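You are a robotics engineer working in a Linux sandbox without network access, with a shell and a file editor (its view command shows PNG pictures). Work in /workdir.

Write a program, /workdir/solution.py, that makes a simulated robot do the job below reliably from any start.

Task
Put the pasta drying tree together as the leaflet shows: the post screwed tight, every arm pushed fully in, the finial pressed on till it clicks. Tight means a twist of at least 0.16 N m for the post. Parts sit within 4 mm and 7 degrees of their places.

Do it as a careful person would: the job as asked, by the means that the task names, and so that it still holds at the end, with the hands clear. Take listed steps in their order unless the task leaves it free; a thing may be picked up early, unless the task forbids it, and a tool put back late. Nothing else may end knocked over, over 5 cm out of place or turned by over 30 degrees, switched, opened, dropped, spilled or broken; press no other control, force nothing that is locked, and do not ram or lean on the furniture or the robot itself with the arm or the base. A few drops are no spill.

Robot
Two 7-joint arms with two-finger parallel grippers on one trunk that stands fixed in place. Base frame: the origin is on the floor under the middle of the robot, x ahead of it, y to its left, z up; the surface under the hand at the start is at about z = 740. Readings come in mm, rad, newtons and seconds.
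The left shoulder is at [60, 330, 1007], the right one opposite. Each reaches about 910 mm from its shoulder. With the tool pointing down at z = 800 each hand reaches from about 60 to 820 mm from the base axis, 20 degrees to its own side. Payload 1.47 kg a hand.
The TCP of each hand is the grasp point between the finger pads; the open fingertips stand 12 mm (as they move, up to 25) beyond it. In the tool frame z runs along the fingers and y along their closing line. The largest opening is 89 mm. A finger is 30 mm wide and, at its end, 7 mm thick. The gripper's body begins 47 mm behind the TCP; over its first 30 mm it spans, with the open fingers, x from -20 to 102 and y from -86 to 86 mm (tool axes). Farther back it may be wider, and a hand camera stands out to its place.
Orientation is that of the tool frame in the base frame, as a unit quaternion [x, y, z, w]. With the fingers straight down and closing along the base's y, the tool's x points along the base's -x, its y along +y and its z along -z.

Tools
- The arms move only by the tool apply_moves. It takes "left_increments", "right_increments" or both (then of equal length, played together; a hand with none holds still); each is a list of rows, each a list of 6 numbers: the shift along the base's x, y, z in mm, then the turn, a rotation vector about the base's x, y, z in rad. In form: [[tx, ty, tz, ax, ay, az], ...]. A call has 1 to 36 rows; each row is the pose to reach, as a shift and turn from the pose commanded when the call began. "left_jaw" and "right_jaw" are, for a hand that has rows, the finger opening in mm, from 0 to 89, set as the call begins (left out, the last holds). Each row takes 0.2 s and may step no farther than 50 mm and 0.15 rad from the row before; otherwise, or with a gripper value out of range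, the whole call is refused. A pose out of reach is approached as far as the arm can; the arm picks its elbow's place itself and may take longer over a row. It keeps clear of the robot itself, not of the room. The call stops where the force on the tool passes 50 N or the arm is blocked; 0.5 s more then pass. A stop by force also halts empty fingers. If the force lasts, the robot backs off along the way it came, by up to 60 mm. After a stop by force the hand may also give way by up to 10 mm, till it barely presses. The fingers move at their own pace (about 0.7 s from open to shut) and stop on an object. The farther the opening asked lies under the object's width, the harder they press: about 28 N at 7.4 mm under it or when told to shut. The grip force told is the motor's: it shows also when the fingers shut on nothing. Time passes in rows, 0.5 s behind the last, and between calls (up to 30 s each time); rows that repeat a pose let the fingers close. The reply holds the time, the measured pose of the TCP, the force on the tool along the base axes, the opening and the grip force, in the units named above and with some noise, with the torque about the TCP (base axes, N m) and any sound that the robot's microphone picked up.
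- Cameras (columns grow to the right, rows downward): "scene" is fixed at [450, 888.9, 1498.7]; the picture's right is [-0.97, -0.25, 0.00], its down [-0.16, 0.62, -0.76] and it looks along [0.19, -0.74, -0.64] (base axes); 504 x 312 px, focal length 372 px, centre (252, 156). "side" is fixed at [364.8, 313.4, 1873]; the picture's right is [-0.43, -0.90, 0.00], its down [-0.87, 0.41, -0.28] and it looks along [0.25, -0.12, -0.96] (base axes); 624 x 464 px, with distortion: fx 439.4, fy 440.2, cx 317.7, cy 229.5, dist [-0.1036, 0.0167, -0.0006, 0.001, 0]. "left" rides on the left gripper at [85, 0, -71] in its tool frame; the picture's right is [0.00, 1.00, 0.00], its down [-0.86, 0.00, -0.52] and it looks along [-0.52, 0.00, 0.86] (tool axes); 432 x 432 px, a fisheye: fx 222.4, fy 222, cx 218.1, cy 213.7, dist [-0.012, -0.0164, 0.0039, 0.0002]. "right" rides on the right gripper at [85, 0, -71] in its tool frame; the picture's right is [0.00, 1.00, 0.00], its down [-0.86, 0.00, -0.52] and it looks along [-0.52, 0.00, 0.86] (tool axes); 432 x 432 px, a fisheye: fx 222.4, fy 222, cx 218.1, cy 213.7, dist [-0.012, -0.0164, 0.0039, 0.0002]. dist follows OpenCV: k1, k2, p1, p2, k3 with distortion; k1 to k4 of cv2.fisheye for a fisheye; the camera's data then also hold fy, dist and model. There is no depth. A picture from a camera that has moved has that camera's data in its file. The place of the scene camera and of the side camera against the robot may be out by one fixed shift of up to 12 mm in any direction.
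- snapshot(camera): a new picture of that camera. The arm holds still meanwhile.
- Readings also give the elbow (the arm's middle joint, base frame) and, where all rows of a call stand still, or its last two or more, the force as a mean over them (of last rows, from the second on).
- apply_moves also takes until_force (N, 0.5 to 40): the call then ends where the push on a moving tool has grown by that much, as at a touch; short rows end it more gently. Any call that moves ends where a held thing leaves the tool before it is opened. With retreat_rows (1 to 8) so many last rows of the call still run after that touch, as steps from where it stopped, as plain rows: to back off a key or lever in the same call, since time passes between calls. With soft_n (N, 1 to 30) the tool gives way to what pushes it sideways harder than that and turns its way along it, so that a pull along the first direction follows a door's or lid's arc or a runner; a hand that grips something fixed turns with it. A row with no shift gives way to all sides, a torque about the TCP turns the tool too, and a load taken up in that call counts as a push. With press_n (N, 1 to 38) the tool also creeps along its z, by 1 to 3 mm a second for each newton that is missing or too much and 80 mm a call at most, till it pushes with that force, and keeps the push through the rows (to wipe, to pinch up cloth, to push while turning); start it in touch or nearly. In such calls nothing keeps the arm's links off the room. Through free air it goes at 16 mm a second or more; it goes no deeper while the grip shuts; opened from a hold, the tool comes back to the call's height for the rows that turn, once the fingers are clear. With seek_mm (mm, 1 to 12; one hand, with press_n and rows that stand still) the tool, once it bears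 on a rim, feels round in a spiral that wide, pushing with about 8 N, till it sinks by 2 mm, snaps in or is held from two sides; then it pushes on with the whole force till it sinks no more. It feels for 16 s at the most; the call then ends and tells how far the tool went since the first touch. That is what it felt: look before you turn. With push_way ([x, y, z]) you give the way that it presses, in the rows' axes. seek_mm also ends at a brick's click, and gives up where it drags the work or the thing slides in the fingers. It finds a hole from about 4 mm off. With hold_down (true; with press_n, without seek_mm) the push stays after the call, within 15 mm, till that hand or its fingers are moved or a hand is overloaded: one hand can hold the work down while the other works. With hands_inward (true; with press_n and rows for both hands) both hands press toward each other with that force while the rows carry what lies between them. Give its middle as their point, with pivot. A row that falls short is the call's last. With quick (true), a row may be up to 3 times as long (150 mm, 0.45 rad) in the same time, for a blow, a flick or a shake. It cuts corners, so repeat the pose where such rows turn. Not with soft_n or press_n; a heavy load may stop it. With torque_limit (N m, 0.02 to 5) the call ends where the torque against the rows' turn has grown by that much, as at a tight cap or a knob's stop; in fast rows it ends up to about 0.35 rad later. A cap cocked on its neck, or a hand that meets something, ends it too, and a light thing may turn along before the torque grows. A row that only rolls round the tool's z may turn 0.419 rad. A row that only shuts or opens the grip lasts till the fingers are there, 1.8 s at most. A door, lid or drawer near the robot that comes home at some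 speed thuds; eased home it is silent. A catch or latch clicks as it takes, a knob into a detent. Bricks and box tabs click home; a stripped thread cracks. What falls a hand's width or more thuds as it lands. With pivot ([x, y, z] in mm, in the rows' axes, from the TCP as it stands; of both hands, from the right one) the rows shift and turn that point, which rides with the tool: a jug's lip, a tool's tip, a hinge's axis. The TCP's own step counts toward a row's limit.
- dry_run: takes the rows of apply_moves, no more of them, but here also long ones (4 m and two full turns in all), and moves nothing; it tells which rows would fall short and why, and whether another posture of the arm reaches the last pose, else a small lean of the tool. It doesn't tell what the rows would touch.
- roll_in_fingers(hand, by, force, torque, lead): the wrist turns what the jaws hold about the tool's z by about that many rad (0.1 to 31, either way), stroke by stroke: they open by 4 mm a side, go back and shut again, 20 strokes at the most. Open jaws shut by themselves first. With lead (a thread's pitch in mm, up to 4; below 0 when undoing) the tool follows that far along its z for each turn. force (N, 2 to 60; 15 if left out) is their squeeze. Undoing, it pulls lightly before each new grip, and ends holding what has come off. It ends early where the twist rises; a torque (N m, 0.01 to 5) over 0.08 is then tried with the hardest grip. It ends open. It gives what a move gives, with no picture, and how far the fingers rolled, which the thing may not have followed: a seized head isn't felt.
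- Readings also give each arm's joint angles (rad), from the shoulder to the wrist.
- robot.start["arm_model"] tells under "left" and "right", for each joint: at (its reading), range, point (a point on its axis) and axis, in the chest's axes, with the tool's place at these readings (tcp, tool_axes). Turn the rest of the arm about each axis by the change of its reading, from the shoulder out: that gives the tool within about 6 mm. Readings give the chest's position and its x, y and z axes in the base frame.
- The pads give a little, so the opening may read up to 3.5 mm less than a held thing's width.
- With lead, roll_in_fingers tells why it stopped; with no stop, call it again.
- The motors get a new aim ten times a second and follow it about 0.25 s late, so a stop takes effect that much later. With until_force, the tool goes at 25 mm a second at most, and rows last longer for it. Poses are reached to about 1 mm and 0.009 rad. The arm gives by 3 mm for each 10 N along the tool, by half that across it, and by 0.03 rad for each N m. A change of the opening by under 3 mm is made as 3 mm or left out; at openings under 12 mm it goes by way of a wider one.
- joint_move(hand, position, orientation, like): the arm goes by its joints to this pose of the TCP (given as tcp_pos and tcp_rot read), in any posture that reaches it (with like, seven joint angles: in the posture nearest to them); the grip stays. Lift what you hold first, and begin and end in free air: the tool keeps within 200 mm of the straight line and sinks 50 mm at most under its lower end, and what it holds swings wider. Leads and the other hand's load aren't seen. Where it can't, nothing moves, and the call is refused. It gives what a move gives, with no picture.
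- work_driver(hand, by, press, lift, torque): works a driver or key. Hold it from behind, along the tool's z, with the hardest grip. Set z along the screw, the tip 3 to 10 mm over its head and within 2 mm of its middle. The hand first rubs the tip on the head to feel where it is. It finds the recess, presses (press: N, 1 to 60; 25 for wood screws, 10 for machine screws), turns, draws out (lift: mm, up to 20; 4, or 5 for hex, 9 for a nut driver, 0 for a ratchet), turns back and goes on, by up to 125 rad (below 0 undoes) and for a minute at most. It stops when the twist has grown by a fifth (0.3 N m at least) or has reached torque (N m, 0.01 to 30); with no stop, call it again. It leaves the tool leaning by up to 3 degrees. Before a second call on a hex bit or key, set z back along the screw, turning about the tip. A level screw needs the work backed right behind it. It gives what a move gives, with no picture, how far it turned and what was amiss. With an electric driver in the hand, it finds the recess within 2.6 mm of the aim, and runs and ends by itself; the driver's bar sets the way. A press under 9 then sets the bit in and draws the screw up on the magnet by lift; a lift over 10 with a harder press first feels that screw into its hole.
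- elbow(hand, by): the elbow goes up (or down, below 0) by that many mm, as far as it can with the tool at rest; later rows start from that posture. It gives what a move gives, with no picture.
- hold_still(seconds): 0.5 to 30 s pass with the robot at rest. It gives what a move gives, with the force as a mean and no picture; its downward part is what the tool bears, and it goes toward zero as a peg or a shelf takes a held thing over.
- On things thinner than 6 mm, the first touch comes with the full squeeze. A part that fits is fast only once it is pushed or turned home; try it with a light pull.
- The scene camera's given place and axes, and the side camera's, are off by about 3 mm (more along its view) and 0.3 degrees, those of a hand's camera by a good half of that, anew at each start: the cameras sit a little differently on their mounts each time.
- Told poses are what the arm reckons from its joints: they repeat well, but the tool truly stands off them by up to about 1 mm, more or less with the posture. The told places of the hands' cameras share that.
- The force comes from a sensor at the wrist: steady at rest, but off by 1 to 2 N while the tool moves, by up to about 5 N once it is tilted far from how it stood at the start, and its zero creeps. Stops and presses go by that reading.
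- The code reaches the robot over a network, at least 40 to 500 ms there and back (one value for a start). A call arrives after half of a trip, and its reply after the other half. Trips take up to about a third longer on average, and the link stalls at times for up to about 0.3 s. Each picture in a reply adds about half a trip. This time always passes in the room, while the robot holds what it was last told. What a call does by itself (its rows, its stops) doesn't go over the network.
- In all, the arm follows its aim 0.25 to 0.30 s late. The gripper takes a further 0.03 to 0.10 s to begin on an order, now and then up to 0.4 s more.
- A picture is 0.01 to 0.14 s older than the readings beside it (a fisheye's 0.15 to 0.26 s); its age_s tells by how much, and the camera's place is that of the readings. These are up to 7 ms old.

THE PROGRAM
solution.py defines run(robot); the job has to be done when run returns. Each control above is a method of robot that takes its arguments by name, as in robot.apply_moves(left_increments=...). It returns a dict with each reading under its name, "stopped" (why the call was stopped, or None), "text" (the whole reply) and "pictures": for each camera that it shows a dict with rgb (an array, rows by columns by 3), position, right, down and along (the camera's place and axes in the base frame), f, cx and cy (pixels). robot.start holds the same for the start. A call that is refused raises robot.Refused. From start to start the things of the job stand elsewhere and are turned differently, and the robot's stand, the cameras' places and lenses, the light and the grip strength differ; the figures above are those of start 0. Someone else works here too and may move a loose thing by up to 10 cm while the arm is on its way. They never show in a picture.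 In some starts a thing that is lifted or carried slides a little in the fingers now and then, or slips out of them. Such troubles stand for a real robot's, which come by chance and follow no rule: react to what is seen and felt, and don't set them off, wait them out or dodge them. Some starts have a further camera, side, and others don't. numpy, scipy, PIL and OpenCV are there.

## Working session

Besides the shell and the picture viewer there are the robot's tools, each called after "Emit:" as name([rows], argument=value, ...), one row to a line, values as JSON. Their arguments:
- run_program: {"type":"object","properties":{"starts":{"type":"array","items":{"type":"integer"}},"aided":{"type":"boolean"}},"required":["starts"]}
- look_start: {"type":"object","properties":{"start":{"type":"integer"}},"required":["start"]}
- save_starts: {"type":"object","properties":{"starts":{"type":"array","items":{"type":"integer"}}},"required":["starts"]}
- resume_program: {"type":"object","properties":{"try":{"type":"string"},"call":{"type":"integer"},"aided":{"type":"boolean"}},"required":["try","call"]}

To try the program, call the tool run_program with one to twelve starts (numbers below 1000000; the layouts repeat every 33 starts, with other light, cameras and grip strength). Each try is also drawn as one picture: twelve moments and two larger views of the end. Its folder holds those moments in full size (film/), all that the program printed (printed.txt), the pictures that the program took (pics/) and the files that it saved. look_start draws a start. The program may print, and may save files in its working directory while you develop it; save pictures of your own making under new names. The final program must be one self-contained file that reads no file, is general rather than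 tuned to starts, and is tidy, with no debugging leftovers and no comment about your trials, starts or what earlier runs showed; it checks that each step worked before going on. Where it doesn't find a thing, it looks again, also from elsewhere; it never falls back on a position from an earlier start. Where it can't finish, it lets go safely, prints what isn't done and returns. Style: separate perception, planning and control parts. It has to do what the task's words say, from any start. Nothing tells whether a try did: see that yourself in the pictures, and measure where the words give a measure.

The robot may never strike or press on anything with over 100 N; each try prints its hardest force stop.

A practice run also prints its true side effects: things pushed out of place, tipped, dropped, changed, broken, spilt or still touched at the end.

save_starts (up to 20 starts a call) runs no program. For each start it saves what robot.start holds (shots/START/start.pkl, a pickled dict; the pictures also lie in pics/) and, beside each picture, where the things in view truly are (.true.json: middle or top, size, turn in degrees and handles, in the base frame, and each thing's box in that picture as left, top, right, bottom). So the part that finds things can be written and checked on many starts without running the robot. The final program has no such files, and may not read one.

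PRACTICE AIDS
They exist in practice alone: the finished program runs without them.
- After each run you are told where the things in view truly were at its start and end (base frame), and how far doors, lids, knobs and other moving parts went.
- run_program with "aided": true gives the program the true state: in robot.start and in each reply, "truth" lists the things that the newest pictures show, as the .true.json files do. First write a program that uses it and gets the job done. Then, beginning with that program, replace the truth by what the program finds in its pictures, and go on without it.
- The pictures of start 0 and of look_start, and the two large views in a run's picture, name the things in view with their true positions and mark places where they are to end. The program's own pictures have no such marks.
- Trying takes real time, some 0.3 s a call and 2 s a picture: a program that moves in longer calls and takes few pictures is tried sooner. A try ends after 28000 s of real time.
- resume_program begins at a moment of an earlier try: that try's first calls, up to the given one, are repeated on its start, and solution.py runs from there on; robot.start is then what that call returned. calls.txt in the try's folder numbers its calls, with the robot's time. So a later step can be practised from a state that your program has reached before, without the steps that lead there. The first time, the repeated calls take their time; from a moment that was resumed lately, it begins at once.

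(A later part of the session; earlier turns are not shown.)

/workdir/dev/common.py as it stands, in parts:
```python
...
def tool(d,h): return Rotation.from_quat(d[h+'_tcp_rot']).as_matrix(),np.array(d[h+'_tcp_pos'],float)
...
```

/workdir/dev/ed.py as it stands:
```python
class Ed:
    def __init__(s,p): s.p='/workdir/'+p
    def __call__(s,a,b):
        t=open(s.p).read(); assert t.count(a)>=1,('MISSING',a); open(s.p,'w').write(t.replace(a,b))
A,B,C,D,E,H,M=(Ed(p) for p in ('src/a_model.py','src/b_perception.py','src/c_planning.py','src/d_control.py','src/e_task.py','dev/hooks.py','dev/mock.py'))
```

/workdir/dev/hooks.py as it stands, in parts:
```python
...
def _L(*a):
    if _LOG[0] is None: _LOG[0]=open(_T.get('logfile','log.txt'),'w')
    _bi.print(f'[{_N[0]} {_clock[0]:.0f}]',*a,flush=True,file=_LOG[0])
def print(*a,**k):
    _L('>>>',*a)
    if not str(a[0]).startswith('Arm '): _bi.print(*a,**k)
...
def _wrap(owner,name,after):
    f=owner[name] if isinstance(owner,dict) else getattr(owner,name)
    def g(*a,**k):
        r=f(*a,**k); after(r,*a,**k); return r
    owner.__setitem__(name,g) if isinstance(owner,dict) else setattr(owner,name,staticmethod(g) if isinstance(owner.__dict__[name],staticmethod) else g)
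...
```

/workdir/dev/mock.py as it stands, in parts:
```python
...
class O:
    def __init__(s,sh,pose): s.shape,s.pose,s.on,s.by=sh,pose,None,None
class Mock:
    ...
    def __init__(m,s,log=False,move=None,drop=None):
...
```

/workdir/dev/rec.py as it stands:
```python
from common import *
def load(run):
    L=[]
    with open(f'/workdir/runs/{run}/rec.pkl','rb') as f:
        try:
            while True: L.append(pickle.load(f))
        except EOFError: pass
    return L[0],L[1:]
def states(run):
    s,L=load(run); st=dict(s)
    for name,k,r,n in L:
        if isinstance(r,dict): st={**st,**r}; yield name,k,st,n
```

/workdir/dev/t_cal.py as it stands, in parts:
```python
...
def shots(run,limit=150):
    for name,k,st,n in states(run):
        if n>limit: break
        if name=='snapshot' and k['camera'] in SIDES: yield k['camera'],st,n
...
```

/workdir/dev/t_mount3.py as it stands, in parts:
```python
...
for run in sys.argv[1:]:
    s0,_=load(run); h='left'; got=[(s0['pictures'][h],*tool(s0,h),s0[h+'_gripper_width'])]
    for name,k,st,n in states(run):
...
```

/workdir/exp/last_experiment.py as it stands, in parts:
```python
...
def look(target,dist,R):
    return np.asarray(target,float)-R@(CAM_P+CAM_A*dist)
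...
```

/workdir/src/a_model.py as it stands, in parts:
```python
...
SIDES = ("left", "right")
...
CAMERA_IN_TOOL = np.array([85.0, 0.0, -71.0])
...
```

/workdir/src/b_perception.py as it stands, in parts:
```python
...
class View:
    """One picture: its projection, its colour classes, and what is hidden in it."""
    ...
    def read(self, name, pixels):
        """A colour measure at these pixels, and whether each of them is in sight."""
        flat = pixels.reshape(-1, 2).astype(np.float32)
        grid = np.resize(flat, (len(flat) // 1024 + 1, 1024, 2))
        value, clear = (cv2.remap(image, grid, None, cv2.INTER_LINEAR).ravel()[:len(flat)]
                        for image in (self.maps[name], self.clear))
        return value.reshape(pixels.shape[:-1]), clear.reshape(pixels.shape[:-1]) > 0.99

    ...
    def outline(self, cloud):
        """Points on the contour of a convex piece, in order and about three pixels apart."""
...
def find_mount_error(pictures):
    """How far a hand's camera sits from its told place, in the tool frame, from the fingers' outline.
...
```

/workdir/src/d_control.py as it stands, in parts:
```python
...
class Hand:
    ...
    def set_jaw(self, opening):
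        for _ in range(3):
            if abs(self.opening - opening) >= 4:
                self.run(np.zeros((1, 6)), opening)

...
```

```bash
cd /workdir && cat src/c_planning.py
```

```text
# =============================================================================
# Planning
# =============================================================================

ALL_ROUND = np.radians(np.arange(0, 360, 15.0))
STAGE, HOVER, GOAL = 0, 2, 5        # places on a way down
SKEWS = (-0.3, 0.3, -0.55, 0.55)    # of the jaws against a lying part that is out of reach otherwise
ARM_GRIP = 106.0                    # how far from its tip an arm is held for fitting


class Arm:
    """One arm's kinematics, for many postures at once."""

    def __init__(self, start, side):
        model = start["arm_model"][side]
        chest, origin = np.array(start["chest axes"], float).T, np.array(start["chest position"], float)
        self.zero = np.array(model["at"], float)
        self.low, self.high = np.array(model["range"], float).T + [[0.15], [-0.15]]
        self.low[3] = 0.62                                  # short of a straight elbow
        self.points = np.array(model["point"]) @ chest.T + origin
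        self.axes = unit(np.array(model["axis"]) @ chest.T)
        self.tcp = chest @ model["tcp"] + origin
        self.tool = Rotation.from_matrix(chest @ np.array(model["tool_axes"]).T).as_matrix()
        self.shoulder = self.points[1]
        self.roll_sign = np.sign(self.axes[6] @ self.tool[:, 2])

    def forward(self, joints):
        """Tool rotations and positions, and the joints' points and axes."""
        change = joints - self.zero
        rotation, shift = np.tile(np.eye(3), (len(joints), 1, 1)), np.zeros((len(joints), 3))
        points, axes = [], []
        for point, axis, angle in zip(self.points, self.axes, change.T[:, :, None, None]):
            points.append(rotation @ point + shift)
            axes.append(rotation @ axis)
            skew = np.cross(np.eye(3), axis)
            rotation = rotation @ (np.eye(3) + np.sin(angle) * skew + (1 - np.cos(angle)) * (skew @ skew))
            shift = points[-1] - rotation @ point
        return rotation @ self.tool, rotation @ self.tcp + shift, np.stack(points, 1), np.stack(axes, 1)

    def solve(self, joints, rotations, positions, steps):
        """Follow tool poses with the least joint motion, as the robot does; also tells which got there."""
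        for _ in range(steps):
            rotation, position, points, axes = self.forward(joints)
            error = np.hstack([(positions - position) / 300, turn_vector(rotations @ rotation.swapaxes(1, 2))])
            reached = length(error) < 0.005
            if reached.all():
                break
            slopes = np.concatenate([np.cross(axes, position[:, None] - points) / 300, axes], 2)
            change = (slopes @ np.linalg.solve(slopes.swapaxes(1, 2) @ slopes + 2e-3 * np.eye(6),
                                               error[..., None]))[..., 0]
            joints = joints + change / np.maximum(1, np.abs(change).max(1, keepdims=True) / 0.45)
        return joints, reached

    def strain(self, joints):
        """How awkward postures are; infinite beyond the joints' ranges."""
        room = np.minimum(joints - self.low, self.high - joints)
        cost = 1.5 * (ramp(room, 0.4, 0) ** 2).sum(1) + np.abs(joints) @ (0.05, 0, 0.25, 0, 0.15, 0, 0)
        return np.where(room.min(1) > 0, cost, np.inf)

    def postures(self, rotations, positions):
        """For each tool pose, a few elbow-up postures that take it, and whether they do."""
        bearing = heading_of(positions - 200 * rotations[..., 2] - self.shoulder) * self.axes[0, 2]
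        seeds = np.array([(-0.6 * swing, 0.3, swing, 1.5, 0, 1.2, 0) for swing in (0, -0.7, 0.7)])
        joints = (seeds + np.multiply.outer(bearing, np.eye(7)[0])[:, None]).reshape(-1, 7)
        rotations, positions = np.repeat(rotations, 3, 0), np.repeat(positions, 3, 0)
        local = self.forward(joints)[0].swapaxes(1, 2) @ rotations
        joints[:, 6] += self.roll_sign * np.arctan2(local[:, 1, 0] - local[:, 0, 1], local[:, 0, 0] + local[:, 1, 1])
        joints, reached = self.solve(joints, rotations, positions, 16)
        joints[:, ::2] = wrap(joints[:, ::2])
        return joints.reshape(-1, 3, 7), reached.reshape(-1, 3)

    def balls(self, joints, tool_balls):
        """Balls in the base frame that cover the links, the hand and what it holds."""
        rotation, position, points, axes = self.forward(joints)
        shoulder, upper, elbow, wrist, flange = (points[:, index] for index in (1, 2, 3, 4, 6))
        forearm = axes[:, 4] * np.sign(((wrist - elbow) * axes[:, 4]).sum(1, keepdims=True))
        centres = [shoulder + part * (upper - shoulder) for part in (0, 0.3, 0.55, 0.8)] + [elbow]
        centres += [wrist - back * forearm for back in (280, 210, 140, 70, 0)]
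        centres += [flange - back * rotation[..., 2] for back in (97, 48)]
        radii = np.tile([105.0, 90, 62, 70, 115, 70, 55, 60, 85, 85, 60, 45], (len(joints), 1))
        return np.concatenate([np.dstack([np.stack(centres, 1), radii]),
                               place_balls(tool_balls, rotation, position)], 1)


class Space:
    """What an arm must keep clear of. It may come close to the parts in near, and touch those in without."""

    def __init__(self, world, other_arm, near=(), without=()):
        self.other_arm = other_arm
        self.close = [Solid((TABLE - 500) * UP, np.eye(3), (3000, 3000, 500), 1)] + world.rests()
        self.wary = world.furniture()
        for part in world.parts("loose", "fitted"):
            if part in without:
                continue
            if part in near or (part.shape is DOWEL and part.state == "loose"):
                self.close += part.solids(1 if part in near else 2.5)
            else:
                self.wary += part.solids(5)

    def gaps(self, balls):
        """The least gap of each set of balls to anything, and to the things to be wary of."""
        flat = balls.reshape(-1, 4)
        to_arm = (cdist(flat[:, :3], self.other_arm[:, :3]) - self.other_arm[:, 3]).min(1) - flat[:, 3] - 12
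        wary = np.minimum(self.least_gap(self.wary, flat), to_arm).reshape(balls.shape[:-1]).min(-1)
        return np.minimum(wary, self.least_gap(self.close, flat).reshape(balls.shape[:-1]).min(-1)), wary

    @staticmethod
    def least_gap(solids, balls, far=60.0):
        least = np.full(len(balls), far)
        for solid in solids:
            near = length(balls[:, :3] - solid.centre) - balls[:, 3] < length(solid.half) + solid.room + far
            least[near] = np.minimum(least[near], solid.gap(balls[near]))
        return least


@dataclass(frozen=True, eq=False)
class Path:
    """Tool positions to go through at one rotation, and the postures at the first and the last of them."""
    cost: float
    index: int
    rotation: np.ndarray
    positions: np.ndarray
    first: np.ndarray
    last: np.ndarray


def choose_path(hand, space, tool_balls, rotations, tracks, costs):
    """The best of many tracks, each with its rotation and cost, that is in reach and clear; or None."""
    arm = hand.arm
    wrists = tracks - 247 * rotations[:, None, :, 2]
    index = np.flatnonzero((length(wrists - arm.shoulder).max(1) < 715) & np.isfinite(costs))
    if len(index):
        gaps, berths = space.gaps(place_balls(tool_balls, rotations[index, None], tracks[index]))
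        clear = gaps.min(1) > 0
        index, costs = index[clear], (costs[index] + ramp(berths.min(1), 30, 0))[clear]
    if not len(index):
        return None
    first, reached = arm.postures(rotations[index], tracks[index, 0])
    index, costs = (np.repeat(values, 3)[reached.ravel()] for values in (index, costs))
    first = joints = first[reached]
    strain = np.zeros(len(first))
    for step in range(tracks.shape[1]):
        if len(index):
            joints, reached = arm.solve(joints, rotations[index], tracks[index, step], 10)
            gaps, berths = space.gaps(arm.balls(joints, tool_balls[:0]))
            strain = np.maximum(strain, arm.strain(joints) + ramp(berths, 40, 0))
            keep = reached & (gaps > 0) & np.isfinite(strain)
            index, costs, first, joints, strain = (a[keep] for a in (index, costs, first, joints, strain))
    if not len(index):
        return None
    costs = costs + strain + 0.06 * np.abs(first - hand.joints).sum(1)
    best = costs.argmin()
    return Path(costs[best], index[best], rotations[index[best]], tracks[index[best]], first[best], joints[best])


def plan_travel(world, hand, start, goal, space, tool_balls, rng):
    """Postures that lead from one posture to another in straight, clear joint moves, or None.

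    The hand stays over all loose things or over the lower of its two ends, and a load keeps over the table.
    """
    arm, ends = hand.arm, np.array([start, goal])
    end_balls = arm.balls(ends, tool_balls)
    end_gaps = space.gaps(end_balls)[0]
    floor = min(world.loose_top(), (end_balls[..., 2] - end_balls[..., 3]).min()) - 20

    def clear(a, b):
        joints = np.linspace(a, b, int(np.abs(b - a) @ (40, 40, 30, 30, 20, 20, 8)) + 3)
        balls = arm.balls(joints, tool_balls)
        needed = np.minimum(25, (end_gaps - 3 + 50 * cdist(joints, ends)).min(1))
        return (space.gaps(balls)[0] > needed).all() and (balls[..., 2] - balls[..., 3]).min() > floor

    if clear(start, goal):
        return split_travel(arm, [start, goal])
    blends = start + np.multiply.outer(np.linspace(0, 1, 5), goal - start)
    rotations, positions = arm.forward(blends)[:2]
    inward = unit((arm.shoulder - positions) * (1, 1, 0))
    nodes = [ends, [hand.lookout], blends[rng.integers(5, size=30)] + rng.normal(0, 0.35, (30, 7))]
    for up, back in ((70, 0), (60, 70), (160, 0), (160, 60), (160, 170), (280, 0), (280, 150)):
        joints, reached = arm.solve(blends, rotations, positions + up * UP + back * inward, 12)
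        nodes.append(joints[reached])
    nodes = np.vstack(nodes)
    usable = (space.gaps(arm.balls(nodes, tool_balls))[0] > 20) & np.isfinite(arm.strain(nodes))
    nodes = np.vstack([ends, nodes[2:][usable[2:]]])
    costs = cdist(nodes, nodes, "chebyshev") + 0.3 * cdist(nodes, nodes) + 0.5
    if hand.part:
        costs[:, 2:] += 3 * ramp(world.inside_table(arm.forward(nodes[2:])[1]), 50, -10)
    queue, reached = [(0.0, 0.0, [0])], set()
    while queue:
        _, cost, route = heapq.heappop(queue)
        if route[-1] in reached or (len(route) > 1 and not clear(*nodes[route[-2:]])):
            continue
        if route[-1] == 1:
            return split_travel(arm, nodes[route])
        reached.add(route[-1])
        for node in set(range(len(nodes))) - reached:
            so_far = cost + costs[route[-1], node]
            heapq.heappush(queue, (so_far + costs[node, 1] * (node != 1), so_far, route + [node]))
    return None


def split_travel(arm, postures):
    """The same joint path in pieces that each keep near a straight line, as a joint move must."""
    pieces = []
    for a, b in zip(postures[:-1], postures[1:]):
        track = arm.forward(np.linspace(a, b, 15))[1]
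        stray = length(track - np.linspace(track[0], track[-1], 15)).max()
        if stray > 130 or track[:, 2].min() < track[[0, -1], 2].min() - 30:
            pieces += split_travel(arm, [a, (a + b) / 2, b])
        else:
            pieces.append(b)
    return pieces


@dataclass(frozen=True)
class Hold:
    """A way to take a part between the pads."""
    along: float        # where on its axis
    width: float        # how thick it is there
    opening: float      # of the jaws on the way in
    tilt: float         # of the hand, in degrees
    drop: float         # how far the pads' lowest corner is under that place
    sense: int = 0      # of a lying part: whether the camera is toward its top (1) or its foot (-1)
    skew: float = 0.0   # of the jaws against a lying part, which turns as they shut
    cost: float = 0.0

    def pad_point(self):
        """The point of the tool that goes onto the part's axis."""
        sine, cosine = abs(np.sin(np.radians(self.tilt))), np.cos(np.radians(self.tilt))
        inward = min(FINGER_WIDTH / 2, self.drop / (2 * sine + 1e-9))
        return np.array([np.sign(self.tilt) * (inward - FINGER_WIDTH / 2), 0,
                         fingertip(self.width) - (self.drop - inward * sine) / cosine])

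    def in_hand(self):
        """The part's pose in the tool frame, once it is held."""
        rotation = pointing(0.0, np.radians(self.tilt))
        axis = rotation.T @ (self.sense * X if self.sense else UP)
        return Pose(self.pad_point() - self.along * axis, axis)

    def centred(self, pose):
        """A part's pose in the tool frame after the jaws have shut on it."""
        axis = unit(pose.axis * (1, 0, 1))
        return Pose(pose.point(self.along) * (1, 0, 1) - self.along * axis, axis)

    def tool_poses(self, pose):
        """The rotations and positions of the tool that give this hold, and what each costs."""
        if self.sense:
            rolls = np.radians([0, -8, 8, -16, 16, -24, 24])
            plain = pointing(heading_of(self.sense * pose.axis), np.radians(self.tilt))
            rotations = turn(self.skew * UP) @ turn(np.outer(rolls, pose.axis)) @ plain
            costs = 3 * np.abs(rolls)
        else:
            rotations = pointing(ALL_ROUND, np.radians(self.tilt))
            costs = np.zeros(len(rotations))
        return rotations, pose.point(self.along) - rotations @ self.pad_point(), costs + self.cost


def holds_for(part, purpose):
    """Ways to take a part as it stands or lies, cheapest first: to "fit" it or only to "shift" it."""
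    shape, holds = part.shape, []
    if shape is BASE:
        holds = [Hold(36, 8, 30, tilt, 7.5, cost=abs(tilt) / 30) for tilt in (0, 12, 24, -15)]
    elif shape is DOWEL and purpose == "fit":
        holds = [Hold(along, 12, 28, tilt, drop, sense, cost=abs(tilt - 45) / 20 + (11 - drop) / 4)
                 for tilt in (45, 35, 55) for drop in (11, 8, 4.5)
                 for along, sense in ((DOWEL.length - ARM_GRIP, 1), (ARM_GRIP, -1))]
    elif shape is DOWEL:
        holds = [Hold(80 + off, 12, 28, tilt, drop, sense, cost=abs(tilt) / 15 + abs(off) / 30 + (9 - drop) / 5)
                 for tilt in (0, 10, -10, 25, 45, 60) for off in (0, -25, 25, -68, 68) for drop in (9, 4)
                 for sense in (1, -1)]
        holds += [Hold(80 + off, 12, 64, tilt, 4, sense, skew, cost=4 + tilt / 60 + abs(off) / 30 + 2 * abs(skew))
                  for tilt in (40, 60) for off in (0, -45, 45) for sense in (1, -1) for skew in SKEWS + (-0.9, 0.9)]
    elif part.pose.upright:
        along, width = {POST: (102, 42), HEAD: (144, 42), FINIAL: (24, 32)}[shape]
        drop = 14 if shape is HEAD else 11
        holds = [Hold(along, width, width + 24, tilt, drop, cost=abs(tilt - 5) / 45)
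                 for tilt in (0, 15, -15, 30, 45, -35, 58)]
    else:
        along, width = {POST: (55, 36), HEAD: (95, 42), FINIAL: (24, 32)}[shape]
        drops = (11,) if shape is FINIAL else (15, 10)
        if purpose == "fit":
            holds = [Hold(along, width, width + 26, tilt, drop, -int(np.sign(tilt)),
< truncated lines 282-285 >
... 42, 3) for end in {POST: (10, 100), HEAD: (45, 125)}.get(shape, ())]
            tilts = (0, 25, 45, 60) + ((-22, -35) if shape is FINIAL else ())
            holds = [Hold(along, width, 86 if skew else width + 26, tilt, drop, sense, skew,
                          cost=cost + abs(tilt) / 60 + (drops[0] - drop) / 8 + 2 * abs(skew))
                     for along, width, cost in places for tilt in tilts for drop in drops
                     for sense in (1, -1) for skew in (0,) + SKEWS]
    return sorted(holds, key=lambda hold: hold.cost)


def way_back(rotations):
    """The direction in which a hand leaves a grasp: in the plane of its pads, between up and backward."""
    closing = rotations[..., 1]
    return unit(unit(UP - closing * closing[..., 2:]) - rotations[..., 2])


def tool_pose(in_hand, pose, closing):
    """The tool's rotation and position that give a held part this pose, its jaws along closing."""
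    rotation = frame(pose.axis, closing) @ frame(in_hand.axis, Y).T
    return rotation, pose.foot - rotation @ in_hand.foot


def pushed_arm():
    """The pose, in the tool frame, of an arm whose outer end the shut fingers push with their edge."""
    outward = pointing(0.0, np.pi / 4).T @ -X
    return Pose(np.array([FINGER_WIDTH / 2, 0, fingertip(0)]) - DOWEL.length * outward, outward)


PUSHING = pushed_arm()


def tip_first(shape, in_hand):
    """An arm is the same at both ends; call the end that stands out before the fingers its foot."""
    return in_hand.reversed(shape.length) if shape is DOWEL and in_hand.axis[0] > 0 else in_hand


def way_down(positions, backs, stage, hover):
    """Tracks down to tool positions along these directions, from a stage by way of a hover height."""
    stage = max(stage, hover)
    rises = np.array([stage, (stage + hover) / 2, hover, 0.6 * hover, 0.25 * hover, 0])
    return positions[:, None] + rises[:, None] * (backs / backs[..., 2:])[..., None, :]


def holder_height(world):
    """The height of the TCP of a hand that holds the head by its top and can turn over the fitted arms."""
    tops = [arm.pose.foot[2] + DOWEL.radius + 2 + fingertip(2 * HEAD.radius) for arm in world.fitted_arms()]
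    return max([HEAD_TOP + 4] + tops)


def plan_site(world, shoulders):
    """Where the base should stand so that both hands reach over it, and the parts in its way there."""
    start = world.base.pose.foot[:2]
    sites = np.vstack([start, grid((380, 680), (-220, 221), 10.0).reshape(-1, 2)])
    reach = cdist(sites, shoulders[:, :2]).max(1)
    overhang = np.maximum(BASE.radius + 5 - world.inside_table(sites), 0)
    shift = length(sites - start)
    costs = ((np.maximum(reach - 585, 0) / 22) ** 2 + overhang / 6 + 2 * ramp(sites[:, 0], 470, 400)
             + 1.2 * (shift > 0) + shift / 400 + 100 * (reach > 636) + 100 * (overhang > 45))
    track = start + np.linspace(0, 1, 16)[:, None, None] * (sites - start)
    discs = np.concatenate([track, np.broadcast_to((TABLE + 15, BASE.radius), track.shape)], -1)

    def gaps(solids):
        return np.min([solid.gap(discs) for solid in solids], 0)

    def hits(solids):
        gap = gaps(solids)
        return gap.min(0) < np.minimum(10, gap[0] - 1)

    arms = [solid for arm in world.arms if arm.state == "loose" for solid in arm.solids(0)]
    costs += 100 * hits(world.furniture() + world.rests() + arms)
    if arms:
        costs += 2 * ramp(gaps(arms)[-1], 70, 0)
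    blocked = {part: hits(part.solids(0)) for part in world.parts("loose") if part.shape in (POST, HEAD, FINIAL)}
    if world.finial in blocked:
        blocked[world.finial] |= length(sites - world.finial.middle[:2]) < 150
    best = np.argmin(costs + 2.5 * sum(blocked.values()))
    return at_height(sites[best], TABLE), [part for part in blocked if blocked[part][best]], costs[best] < 100


def free_slots(world):
    """Poses of an arm on the rests that are not taken."""
    taken = [arm.middle for arm in world.parts("loose") if arm.shape is DOWEL]
    return [pose for slot in world.slots if all(length(slot.point(DOWEL.length / 2) - middle) > 20 for middle in taken)
            for pose in (slot, slot.reversed(DOWEL.length))]


def free_places(world, part, way, shoulder, keep_clear, count=70):
    """Poses of a part that rests this way, clear of everything and of some discs (x, y, radius), best first."""
    shape, (height, lying) = part.shape, way
    spots = grid((300, 800), (-440, 441), 20.0).reshape(-1, 2)
    swings = np.array([0, -0.7, 0.7, -1.3, 1.3, -1.8, 1.8] if lying else [0.0])
    spots, swings = np.repeat(spots, len(swings), 0), np.tile(swings, len(spots))
    axes = level(heading_of(shoulder[:2] - spots) + swings) if lying else np.tile(UP, (len(spots), 1))
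    feet = np.column_stack([spots, np.full(len(spots), height)]) - shape.length / 2 * axes
    points = feet[:, None] + np.linspace(0.1, 0.9, 5)[:, None] * shape.length * axes[:, None]
    balls = np.dstack([points, np.full(points.shape[:2], shape.radius)])
    solids = world.furniture() + world.rests() + [
        solid for other in world.parts("loose", "fitted") if other is not part for solid in other.solids(0)]
    gaps = [solid.gap(balls) for solid in solids] + [world.inside_table(points) - shape.radius - 10]
    gaps += [length(points[..., :2] - disc[:2]) - disc[2] - shape.radius + 20 for disc in keep_clear]
    gaps = np.min(gaps, (0, 2))
    costs = (length(spots - part.middle[:2]) / 500 + 1.5 * ramp(gaps, 70, 20) + 0.3 * np.abs(swings)
             + 3 * ramp(length(spots - shoulder[:2]), 560, 760))
    marks, chosen = np.column_stack([spots, 100 * swings]), []
    for index in np.argsort(costs):
        if gaps[index] > 20 and len(chosen) < count and all(length(marks[index] - marks[chosen]) > 45):
            chosen.append(index)
    return [Pose(feet[index], axes[index]) for index in chosen]


@dataclass(frozen=True, eq=False)
class Grasp:
    cost: float
    hand: object
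    part: Part
    hold: Hold
    path: Path


@dataclass(frozen=True, eq=False)
class Station:
    """How the hands share the fitting of arms: one holds the head, the other comes from this heading."""
    cost: float
    holder: object
    holder_path: Path
    heading: float

    def holder_balls(self):
        holder = self.holder
        return holder.balls() if holder.busy else holder.arm.balls(self.holder_path.last[None], hand_balls(62))[0]


class Planner:
    """Chooses hands, holds and ways. A hand that need not stay where it is counts as parked."""

    def __init__(self, world):
        self.world = world
        self.tries = Counter()
        self.rng = np.random.default_rng(0)

    def space(self, hand, near=(), without=()):
        other = hand.other
        return Space(self.world, other.balls(None if other.stays else other.lookout), near, without)

    def travel(self, hand, joints):
        """Postures that lead to this one, by way of the lookout if need be; or None."""
        space, balls = Space(self.world, hand.other.balls()), hand.tool_balls()
        for stops in ([joints], [joints], [hand.lookout, joints], [joints], [hand.lookout, joints]):
            legs = [plan_travel(self.world, hand, start, goal, space, balls, self.rng)
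                    for start, goal in zip([hand.joints] + stops, stops)]
            if all(legs):
                return sum(legs, [])
        return None

    def way_to_view(self, hand, spot):
        """To where the hand's camera is at this spot and looks down."""
        rotations = pointing(ALL_ROUND, CAMERA_TILT)
        return choose_path(hand, self.space(hand), hand.tool_balls(), rotations,
                           (spot - rotations @ CAMERA_IN_TOOL)[:, None], np.zeros(len(rotations)))

    def way_to_take(self, hand, part, hold, drag=None, only=None):
        rotations, positions, costs = hold.tool_poses(part.pose)
        if only is not None:
            costs = np.where(np.arange(len(costs)) == only, costs, np.inf)
        stage = 80 if part.shape is HEAD else self.world.loose_top() - part.pose.point(hold.along)[2] + hold.drop
        tracks = way_down(positions, way_back(rotations), stage, 58 if part.shape is HEAD else 50)
        if drag is not None:
            tracks = np.hstack([tracks, positions[:, None] + np.outer((0.33, 0.67, 1), drag), tracks[:, :1] + drag])
        space = self.space(hand, [part] + (self.world.tree() if part.astray else []))
        return choose_path(hand, space, hand_balls(hold.opening), rotations, tracks, costs)

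    def way_to_set(self, hand, shape, in_hand, pose, depth=0.0):
        """Down with a held part to this pose, over a pin that long, and away from it with open jaws."""
        rotations, positions = tool_pose(in_hand, pose, level(ALL_ROUND) @ pose.rotation.T)
        usable = rotations[:, 2, 2] < -0.05
        top = pose.point(shape.length)[2] + (0 if pose.upright else shape.radius)
        backs = np.where(usable[:, None], way_back(rotations), UP)
        tracks = np.hstack([way_down(positions, UP, self.world.loose_top() - pose.foot[2], depth + 28),
                            way_down(positions, backs, 0, top - positions[0, 2] + 45)[:, HOVER + 1:1:-1]])
        return choose_path(hand, self.space(hand, self.world.tree()), hand_balls(2 * shape.radius + 18),
                           rotations, tracks, np.where(usable, 2 * np.abs(rotations[:, 2, 1]), np.inf))

    def way_from_above(self, hand, height, headings=ALL_ROUND, tilt=0.0):
        """Straight down over the tree, the camera toward one of these headings, with the other hand out of the way."""
        world = self.world
        top = max([world.loose_top()] + [part.pose.point(part.shape.length)[2] + 10 for part in world.tree()])
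        rotations = pointing(headings, tilt)
        spots = world.on_axis(height) - (fingertip(0) + FINIAL.radius) * (rotations[:, :, 2] + UP)
        space = Space(world, hand.other.balls(hand.other.lookout), world.tree())
        return choose_path(hand, space, hand_balls(62), rotations, way_down(spots, UP, top + 25 - height, 20),
                           np.zeros(len(headings)))

    def way_to_brace(self, hand):
        """Down with shut fingers to just over the base's rim, where that is over the table."""
        tilts = np.radians([45, 55, 65])
        rotations = np.concatenate([pointing(ALL_ROUND + np.pi, tilt) for tilt in tilts])
        spots = np.tile(self.world.on_axis(BASE_TOP + 4) + 80 * level(ALL_ROUND), (len(tilts), 1))
        positions = spots - rotations @ (-FINGER_WIDTH / 2, 0, fingertip(0))
        costs = np.where(self.world.inside_table(spots) > 10, 0.0, np.inf)
        return choose_path(hand, self.space(hand, [self.world.base]), hand_balls(0), rotations,
                           way_down(positions, way_back(rotations), 70, 30), costs)

    def way_to_hole(self, hand, in_hand, hole, station):
        """In with an arm, or behind one, from outside the circle of the others; then up, and aside to look at it."""
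        world = self.world
        outward, across = level(station.heading), level(station.heading + np.pi / 2)
        rotation, position = tool_pose(in_hand, world.arm_pose(hole, station.heading), across)
        run, leave = 60 if in_hand is PUSHING else 205, 35 * way_back(rotation)
        tracks = position + np.array([np.vstack([np.outer((1, 0.75, 0.5, 0.3, 0.15, 0), run * outward), leave,
                                                 leave + 15 * UP + 65 * outward + aside * across])
                                      for aside in (-80, 80)])
        space = Space(world, station.holder_balls(), world.tree(), world.fitted_arms())
        return choose_path(hand, space, hand_balls(30), np.array([rotation] * 2), tracks,
                           1.5 * ramp(world.inside_table(tracks[:, STAGE]), 30, -70))

    def station(self, hand, in_hand, holes):
        """The best way for this hand to fit arms to these holes while the other holds the head, or None."""
        stations, toward = [], heading_of(hand.arm.shoulder - self.world.on_axis(0))
        for heading in toward + np.radians(np.arange(-75, 76, 15)):
            if held := self.way_from_above(hand.other, holder_height(self.world), np.array([heading + np.pi])):
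                station = Station(held.cost, hand.other, held, heading)
                paths = [self.way_to_hole(hand, in_hand, hole, station) for hole in (holes[0], holes[-1])]
                if all(paths):
                    stations.append(replace(station, cost=held.cost + max(path.cost for path in paths)))
        return min(stations, key=lambda station: station.cost, default=None)

    def grasp(self, part, purpose, hands, onward=None, drag=None):
        """The cheapest grasp of a part from which onward(hand, in_hand) finds a way too, or None."""
        best = None
        for hold, hand in itertools.product(holds_for(part, purpose), hands):
            if best and best.cost < hold.cost + 1:
                break
            path = self.way_to_take(hand, part, hold, drag)
            further = path and (onward(hand, tip_first(part.shape, hold.in_hand())) if onward else path)
            if further:
                across = ramp(part.middle[1] * np.sign(hand.arm.shoulder[1]), 50, -250)
                cost = path.cost + (further.cost if onward else 0) + 2 * across + 0.7 * self.tries[hand, part, hold]
                if (best is None or cost < best.cost) and self.leads_out(hand, part, hold, path):
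                    best = Grasp(cost, hand, part, hold, path)
        return best

    def leads_out(self, hand, part, hold, path):
        """Whether the arm gets from the start of this path to its lookout with the part in the hand."""
        balls = hand_balls(hold.opening)
        if part.shape is not BASE:
            balls = np.vstack([balls, part_balls(part.shape, hold.in_hand())])
        space = self.space(hand, without=[part])
        return (space.gaps(hand.arm.balls(path.first[None], balls))[0] > 5
                and plan_travel(self.world, hand, path.first, hand.lookout, space, balls, self.rng))

    def way_to_rest(self, hand, part, in_hand, keep_clear, for_good=False):
        """The way with a held part to a free place, and that place; unless for good, it can be taken again there."""
        world, shape = self.world, part.shape
        for rank, way in enumerate(RESTING[shape][:2]):
            if shape is DOWEL and rank == 0:
                poses = free_slots(world)
            else:
                poses = free_places(world, part, way, hand.arm.shoulder, keep_clear)
            for pose in poses:
                path, trial = self.way_to_set(hand, shape, in_hand, pose), Part(shape, pose)
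                if path and (for_good or any(self.way_to_take(taker, trial, hold)
                                             for hold in holds_for(trial, "fit") for taker in (hand, hand.other))):
                    return replace(path, cost=path.cost + 4 * rank), pose
        return None, None
```

```bash
cd /workdir && ls runs | tr '\n' ' '; echo; grep -c "== look_over" runs/*/log.txt | grep -v ":0"; grep -A22 "== look_over" runs/030_start56/log.txt | head -60; cat dev/t_mount5.py | head -40
```

```text
003_start0 004_start9 005_start9 006_start9 007_start9 008_start9 009_start9 010_start9 011_start9 012_start9 013_start9 014_start9 015_start9 016_start9 017_start9 018_start15 018_start2 018_start32 019_start0 019_start15 019_start5 019_start9 020_start0 020_start11 020_start15 020_start16 020_start19 020_start29 020_start3 020_start7 021_start11 022_start11 023_start1 023_start10 023_start11 023_start12 023_start29 023_start4 023_start6 023_start8 024_start13 024_start14 024_start17 024_start18 024_start20 024_start21 025_start17 026_start17 027_start13 027_start17 027_start22 028_start56 028_start57 028_start58 028_start59 028_start60 029_start58 030_start56 030_start58 
runs/020_start0/log.txt:2
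runs/020_start15/log.txt:2
runs/020_start16/log.txt:2
runs/020_start19/log.txt:2
runs/020_start3/log.txt:2
runs/020_start7/log.txt:2
runs/023_start1/log.txt:2
runs/023_start10/log.txt:2
runs/023_start11/log.txt:2
runs/023_start12/log.txt:2
runs/023_start4/log.txt:2
runs/023_start6/log.txt:2
runs/023_start8/log.txt:2
runs/024_start14/log.txt:2
runs/024_start20/log.txt:2
runs/024_start21/log.txt:1
runs/027_start13/log.txt:2
runs/027_start17/log.txt:2
runs/027_start22/log.txt:1
runs/030_start56/log.txt:2
runs/030_start58/log.txt:2
[516 864] == look_over
[517 865]   R 1 [ 516.4  -41.9 1055.1] F [0.5 0.3 0.1] Tz 0.01 w 60.0  
[518 866]   R 3 [ 517.   -42.5 1085.5] F [0.6 0.3 0.2] Tz 0.0 w 60.0  
[519 868]   R 1 [ 516.9  -42.2 1085.3] F [0.6 0.3 0.1] Tz 0.01 w 0.0  
[520 871]   L J [ 354.2  290.4 1145.9] F [0.2 0.3 0.6] Tz -0.04 w 0.0   Jerr 0.01
[521 872]   R J [ 490.9   19.2 1133.7] F [-0.6  1.5 -0.1] Tz -0.04 w 0.0   Jerr 0.01
[522 872]   snap right
[523 874]   R J [ 497.8  -43.6 1133.2] F [-0.3  1.9  0.1] Tz -0.05 w 0.0   Jerr 0.05
[524 874]   snap right
[524 874]     fit base share 1.00 moved [-1.2 -0.5  0. ] turn 0.0 at [515.1 -41.8 740. ] ERR [ 0.1 -1.8  0. ]
[524 874]     armpattern 246 was 246 [0.6 0.1 0.5 0.5 0.6 0.5 0.  0.1]
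[524 874]     fit arm share 1.00 moved [-0.3  0.9  0. ] turn 0.6 at [511.6 -32.5 959.5] ERR [-0.   0.1 -1.1]
[524 874]     protrusion 3 -0.9
[524 874]     fit arm share 1.00 moved [0.1 0.  0. ] turn 1.1 at [523.4 -45.3 943.5] ERR [ 1.7 -2.2 -0.1]
[524 874]     protrusion 2 -0.0
[524 874]     fit arm share 1.00 moved [ 0.1  0.1 -0. ] turn 0.1 at [511.5 -49.9 975.5] ERR [ 0.7 -2.2 -1.1]
[524 874]     protrusion 4 0.2
[524 874]     fit arm share 1.00 moved [ 0.6  0.3 -0. ] turn 0.8 at [507.3 -44.7 927.5] ERR [-1.2 -1.7 -1.2]
[524 874]     protrusion 1 0.7
[524 874]     fit arm share 1.00 moved [-0.9  0.3  0. ] turn 1.2 at [ 505.9  -37.8 1007.5] ERR [-1.2 -0.6 -1.1]
[524 874]     protrusion 6 -1.0
[524 874]     fit arm share 1.00 moved [0.4 0.9 0. ] turn 0.6 at [519.  -32.5 911.5] ERR [ 1.5  1.  -0.1]
[524 874]     protrusion 0 -1.0
--
[561 932] == look_over
[562 933]   R 1 [ 516.   -40.2 1118.7] F [0.4 0.  0. ] Tz 0.0 w 0.0  
[563 934]   R J [ 446.8  -54.5 1175.9] F [-0.1  1.1  0. ] Tz -0.02 w 0.0   Jerr 0.15
[564 936]   R J [ 490.8   18.7 1133.6] F [-0.5  1.5  0.2] Tz -0.04 w 0.0   Jerr 0.0
[565 936]   snap right
[566 937]   R J [ 484.6  -59.2 1133.1] F [-0.6  0.6 -0.2] Tz -0.02 w 0.0   Jerr 0.02
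[567 937]   snap right
[567 937]     fit base share 1.00 moved [0.9 2.  0. ] turn 0.0 at [517.1 -39.9 740. ] ERR [2.1 0.1 0. ]
[567 937]     armpattern 246 was 246 [0.5 0.  0.5 0.5 0.6 0.4 0.5 0.1]
[567 937]     fit arm share 1.00 moved [ 0.2 -0.6 -0. ] turn 0.4 at [514.1 -32.1 959.5] ERR [ 1.2  0.1 -1.2]
[567 937]     protrusion 3 0.7
[567 937]     fit arm share 1.00 moved [-0.2  0.  -0. ] turn 0.4 at [525.1 -43.5 943.5] ERR [ 3.  -1.  -0.1]
[567 937]     protrusion 2 0.2
[567 937]     fit arm share 1.00 moved [-0.7 -1.5  0.1] turn 0.6 at [512.7 -49.6 975.6] ERR [ 0.9 -1.9 -1.1]
[567 937]     protrusion 4 -1.7
[567 937]     fit arm share 1.00 moved [-0.5 -0.3  0. ] turn 0.1 at [508.1 -43.3 927.5] ERR [ 0.  -1.3 -1.1]
[567 937]     protrusion 1 -0.6
[567 937]     fit arm share 1.00 moved [-0.5 -0.2  0. ] turn 0.7 at [ 508.4  -36.3 1007.5] ERR [ 0.5 -0.6 -1.1]
[567 937]     protrusion 6 -0.4
[567 937]     fit arm share 1.00 moved [-0.3 -0.8 -0. ] turn 0.4 at [520.4 -32.4 911.5] ERR [ 2.6  1.3 -0.2]
[567 937]     protrusion 0 0.8
[567 937]     fit arm share 0.98 moved [ 0.5 -2.   0.1] turn 0.9 at [ 520.9  -50.2 1023.6] ERR [ 2.7 -2.4 -1.1]
[567 937]     protrusion 7 -2.1
from rec import *
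A=np.array([[0,1,0],[-.8551,0,-.5184],[-.5184,0,.8551]])
for run in sys.argv[1:]:
  D={h:[] for h in SIDES}
  for name,k,st,n in states(run):
    if name=='snapshot' and k['camera'] in SIDES:
        h=k['camera']; v=View(st['pictures'][h]); R=v.axes.T@A; Rr,p=tool(st,h); d=v.position-R@(85,0,-70.5)-p
        D[h].append(np.r_[d,R.T@d,np.degrees(turn_vector(R@Rr.T)),n,p])
  for h in SIDES:
    a=np.array(D[h]); print(run,h,len(a),'base',a[:,:3].mean(0),a[:,:3].std(0),'tool',a[:,3:6].mean(0),a[:,3:6].std(0),'rot sd',a[:,6:9].std(0))
print(np.array(D['left'])[:22][:,[9,10,11,12,0,1,2,3,4,5]].round(1))
```

```bash
cd /workdir/dev && cp -r ../src /tmp/src_028 && python3 - <<'EOF'
from ed import *
B('''    def __init__(self, picture, mount_error=0.0):''','''    def __init__(self, picture):''')
B('''        self.position = np.array(picture["position"], float) + mount_error
''','''        self.position = np.array(picture["position"], float)
''')
B('''def find_mount_error(pictures):
    """How far a hand's camera sits from its told place, in the tool frame, from the fingers' outline.

    pictures: (picture, tool rotation, tool position, opening) of an empty, wide open hand.
    """
    views, clouds = [], {}
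    for picture, rotation, position, opening in pictures:
        view = View(picture)
        view.position, view.axes = rotation.T @ (view.position - position), view.axes @ rotation
''','''def find_camera_place(pictures):
    """Where a hand's camera sits in the tool frame: its told place, set right by the fingers' outline.

    pictures: (picture, tool rotation, tool position, opening) of an empty, wide open hand.
    """
    views, clouds = [], {}
    told = np.mean([rotation.T @ (picture["position"] - position) for picture, rotation, position, _ in pictures], 0)
    for picture, rotation, _, opening in pictures:
        view = View(picture)
        view.position, view.axes = told, view.axes @ rotation
''')
B('''    return -shift, share
''','''    return told - shift if share > 0.3 else told
''')
B('''        view = View(picture or hand.picture(), hand.rotation @ hand.mount_error)
''','''        view = View(picture or hand.picture())
        view.position = hand.position + hand.rotation @ hand.camera_place
''')
B('''            error, share = find_mount_error(shots)
            if share > 0.3:
                hand.mount_error = error
''','''            hand.camera_place = find_camera_place(shots)
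''')
D('''        self.mount_error = np.zeros(3)
''','''        self.camera_place = CAMERA_IN_TOOL
''')
D('''            self.set_jaw(min(max(width, self.opening) + 18, 89))
''','''            self.set_jaw(min(max(width, self.opening) + 18, 89))
            self.commanded = self.rotation, self.position       # the arm lets up as the jaws open
''')
H('''_wrap(globals(),'find_mount_error',lambda r,*a:_L('    mount',r[0],'%.2f'%r[1]))''','''_wrap(globals(),'find_camera_place',lambda r,*a:_L('    camera',r))''')
c=Ed('dev/common.py')
c('''e,sh=find_mount_error([(P,R,p,88.7)])
    v=View(P,R@e);''','''e=find_camera_place([(P,R,p,88.7)])
    v=View(P); v.position=p+R@e;''')
EOF
grep -n "mount" mock.py ../src/*.py | head; python3 - <<'EOF'
import sys; sys.path.insert(0,'/workdir/dev')
from rec import *
s,L=load('030_start56')
for name,k,r,n in L:
    if n==524: print(r['truth'][:14])
EOF
```

```text
../src/b_perception.py:167:    amounts = np.zeros(len(ways) + 1)
../src/b_perception.py:170:        step = amounts[:-1] @ ways
../src/b_perception.py:184:            errors.append(offsets[found] - swell * amounts[-1])
../src/b_perception.py:186:        step = np.zeros(len(amounts))
../src/b_perception.py:189:            step = np.linalg.solve(slopes.T * weights @ slopes + np.eye(len(amounts)),
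../src/b_perception.py:190:                                   slopes.T * weights @ errors - amounts)
../src/b_perception.py:191:        amounts += step
../src/d_control.py:111:        """Push with this force. The commanded pose then lies deeper than the tool by an unknown amount."""
[{'name': 'round tree base', 'centre': [515.0, -40.0, 759.0], 'size': [190.0, 190.0, 38.0], 'yaw': 70.0, 'tilt': 0, 'foot_top_z': [740.0, 778.0]}, {'name': 'drilled head', 'centre': [515.0, -40.0, 962.0], 'size': [42.0, 42.0, 172.0], 'yaw': 67.0, 'tilt': 0, 'foot_top_z': [876.0, 1048.0]}, {'name': 'dowel arm', 'centre': [544.0, 25.0, 974.0], 'size': [160.0, 12.0, 12.0], 'yaw': -114.0, 'tilt': 2, 'foot_top_z': [965.0, 983.0]}, {'name': 'dowel arm', 'centre': [449.0, -66.0, 990.0], 'size': [160.0, 12.0, 12.0], 'yaw': -158.0, 'tilt': 2, 'foot_top_z': [981.0, 999.0]}, {'name': 'dowel arm', 'centre': [583.0, -14.0, 926.0], 'size': [160.0, 12.0, 12.0], 'yaw': -159.0, 'tilt': 2, 'foot_top_z': [916.0, 935.0]}, {'name': 'dowel arm', 'centre': [581.0, -68.0, 1006.0], 'size': [160.0, 12.0, 12.0], 'yaw': -23.0, 'tilt': 2, 'foot_top_z': [997.0, 1015.0]}, {'name': 'dowel arm', 'centre': [449.0, -10.0, 941.0], 'size': [160.0, 12.0, 12.0], 'yaw': -24.0, 'tilt': 2, 'foot_top_z': [932.0, 951.0]}, {'name': 'dowel arm', 'centre': [486.0, -107.0, 909.0], 'size': [160.0, 12.0, 12.0], 'yaw': 66.0, 'tilt': 2, 'foot_top_z': [900.0, 919.0]}, {'name': 'dowel arm', 'centre': [541.0, -107.0, 958.0], 'size': [160.0, 12.0, 12.0], 'yaw': 111.0, 'tilt': 2, 'foot_top_z': [948.0, 967.0]}, {'name': 'dowel arm', 'centre': [490.0, 27.0, 1022.0], 'size': [160.0, 12.0, 12.0], 'yaw': 110.0, 'tilt': 2, 'foot_top_z': [1013.0, 1031.0]}, {'name': 'post', 'centre': [515.0, -40.0, 833.0], 'size': [42.0, 42.0, 134.0], 'yaw': -92.0, 'tilt':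 0, 'foot_top_z': [766.0, 900.0]}, {'name': 'ball finial', 'centre': [465.0, -271.0, 758.0], 'size': [32.0, 32.0, 36.0], 'yaw': 110.0, 'tilt': 0, 'foot_top_z': [740.0, 776.0]}, {'name': 'dowel rest', 'centre': [542.0, 288.0, 750.0], 'size': [124.0, 176.0, 20.0], 'yaw': -104.0, 'tilt': 0, 'foot_top_z': [740.0, 760.0]}]
```

```bash
cd /workdir/dev && cat > g_look.py <<'EOF'
from rec import *
import re
out=[]
for log in sorted(glob.glob('/workdir/runs/0[23]*/log.txt')):
    run=log.split('/')[-2]; lines=open(log).read().split('\n'); groups=[]
    for i,l in enumerate(lines):
        if '== look_over' in l:
            g=[]
            for m in lines[i+1:]:
                if '==' in m or 'fit ' in m: break
                if 'snap' in m: g.append(int(m[1:].split()[0]))
            groups.append(g)
    if not groups or not os.path.exists(log.replace('log.txt','rec.pkl')): continue
    s,L=load(run); st=dict(s); cam={}; shots={}
    for name,k,r,n in L:
        if not isinstance(r,dict): continue
        st={**st,**r}
        if name=='snapshot' and k['camera'] in SIDES:
            h=k['camera']
            if h not in cam: cam[h]=find_camera_place([(st['pictures'][h],*tool(st,h),st[h+'_gripper_width']),(s['pictures'][h],*tool(s,h),s[h+'_gripper_width'])])
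            if any(n in g for g in groups): shots[n]=(h,dict(st))
    s0={k:v for k,v in s.items() if k not in('pictures','truth')}
    for g in groups:
        if g and all(n in shots for n in g): out.append((run,g,s0,cam,[shots[n] for n in g])); print(run,g,cam)
pickle.dump(out,open('/tmp/look.pkl','wb'))
EOF
python3 g_look.py 2>&1 | cut -c1-150 | tail -45
```

```text
020_start0 [400, 402] {'left': array([ 84.83,  -0.69, -69.04]), 'right': array([ 85.64,  -1.97, -72.61])}
020_start0 [440, 442] {'left': array([ 84.83,  -0.69, -69.04]), 'right': array([ 85.64,  -1.97, -72.61])}
020_start15 [480, 482] {'left': array([ 85.04,  -0.62, -71.09]), 'right': array([ 86.83,   0.55, -71.39])}
020_start15 [524, 526] {'left': array([ 85.04,  -0.62, -71.09]), 'right': array([ 86.83,   0.55, -71.39])}
020_start16 [395, 397] {'left': array([ 85.83,  -0.43, -73.2 ]), 'right': array([ 86.52,   1.35, -71.58])}
020_start16 [436, 438] {'left': array([ 85.83,  -0.43, -73.2 ]), 'right': array([ 86.52,   1.35, -71.58])}
020_start19 [362, 364] {'left': array([ 87.74,   1.56, -72.59]), 'right': array([ 84.46,   1.08, -69.48])}
020_start19 [392, 394] {'left': array([ 87.74,   1.56, -72.59]), 'right': array([ 84.46,   1.08, -69.48])}
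020_start3 [480, 482] {'left': array([ 83.06,   0.83, -70.92]), 'right': array([ 86.21,   1.17, -71.98])}
020_start3 [509, 511] {'left': array([ 83.06,   0.83, -70.92]), 'right': array([ 86.21,   1.17, -71.98])}
020_start7 [385, 387] {'left': array([ 84.85,  -1.23, -68.23]), 'right': array([ 88.02,   0.09, -74.2 ])}
020_start7 [425, 427] {'left': array([ 84.85,  -1.23, -68.23]), 'right': array([ 88.02,   0.09, -74.2 ])}
023_start1 [422, 424] {'left': array([ 83.61,  -0.87, -69.6 ]), 'right': array([ 83.1 ,  -0.5 , -69.48])}
023_start1 [453, 455] {'left': array([ 83.61,  -0.87, -69.6 ]), 'right': array([ 83.1 ,  -0.5 , -69.48])}
023_start10 [344, 346] {'left': array([ 87.71,   0.04, -71.48]), 'right': array([ 85.95,  -0.67, -71.11])}
023_start10 [376, 378] {'left': array([ 87.71,   0.04, -71.48]), 'right': array([ 85.95,  -0.67, -71.11])}
023_start11 [393, 395] {'left': array([ 85.17,  -1.15, -72.06]), 'right': array([ 82.35,  -0.41, -66.02])}
023_start11 [424, 426] {'left': array([ 85.17,  -1.15, -72.06]), 'right': array([ 82.35,  -0.41, -66.02])}
023_start12 [338, 340] {'left': array([ 84.64,  -1.3 , -69.83]), 'right': array([ 85.36,  -1.68, -67.4 ])}
023_start12 [375, 377] {'left': array([ 84.64,  -1.3 , -69.83]), 'right': array([ 85.36,  -1.68, -67.4 ])}
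023_start4 [339, 341] {'left': array([ 83.51,   0.45, -67.79]), 'right': array([ 85.68,  -1.18, -73.25])}
023_start4 [382, 384] {'left': array([ 83.51,   0.45, -67.79]), 'right': array([ 85.68,  -1.18, -73.25])}
023_start6 [377, 379] {'left': array([ 84.85,  -1.31, -71.31]), 'right': array([ 84.96,   0.54, -70.08])}
023_start6 [421, 423] {'left': array([ 84.85,  -1.31, -71.31]), 'right': array([ 84.96,   0.54, -70.08])}
023_start8 [661, 663] {'left': array([ 83.51,   1.28, -69.1 ]), 'right': array([ 84.99,   2.4 , -68.55])}
023_start8 [709, 711] {'left': array([ 83.51,   1.28, -69.1 ]), 'right': array([ 84.99,   2.4 , -68.55])}
024_start14 [490, 492] {'left': array([ 87.79,   0.23, -73.32]), 'right': array([ 86.23,  -1.5 , -70.48])}
024_start14 [543, 545] {'left': array([ 87.79,   0.23, -73.32]), 'right': array([ 86.23,  -1.5 , -70.48])}
024_start20 [408, 410] {'left': array([ 84.86,   1.6 , -71.18]), 'right': array([ 86.24,   2.04, -69.85])}
024_start20 [476, 478] {'left': array([ 84.86,   1.6 , -71.18]), 'right': array([ 86.24,   2.04, -69.85])}
024_start21 [548, 550] {'left': array([ 86.14,   0.46, -70.8 ]), 'right': array([ 85.4 ,   0.17, -69.65])}
027_start13 [367, 369] {'left': array([ 82.84,   0.96, -69.34]), 'right': array([ 85.03,  -1.01, -70.12])}
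027_start13 [400, 402] {'left': array([ 82.84,   0.96, -69.34]), 'right': array([ 85.03,  -1.01, -70.12])}
027_start17 [375, 377] {'left': array([ 83.51,  -2.65, -70.69]), 'right': array([ 83.3 ,  -1.42, -68.42])}
027_start17 [410, 412] {'left': array([ 83.51,  -2.65, -70.69]), 'right': array([ 83.3 ,  -1.42, -68.42])}
027_start22 [375, 377] {'left': array([ 86.14,   1.63, -70.86]), 'right': array([ 83.29,  -1.03, -71.32])}
030_start56 [522, 524] {'left': array([ 84.94,   1.16, -71.32]), 'right': array([ 83.79,  -0.38, -70.64])}
030_start56 [565, 567] {'left': array([ 84.94,   1.16, -71.32]), 'right': array([ 83.79,  -0.38, -70.64])}
030_start58 [411, 413] {'left': array([ 84.88,  -0.8 , -70.02]), 'right': array([ 84.31,   0.98, -70.29])}
030_start58 [507, 509] {'left': array([ 84.88,  -0.8 , -70.02]), 'right': array([ 84.31,   0.98, -70.29])}
```

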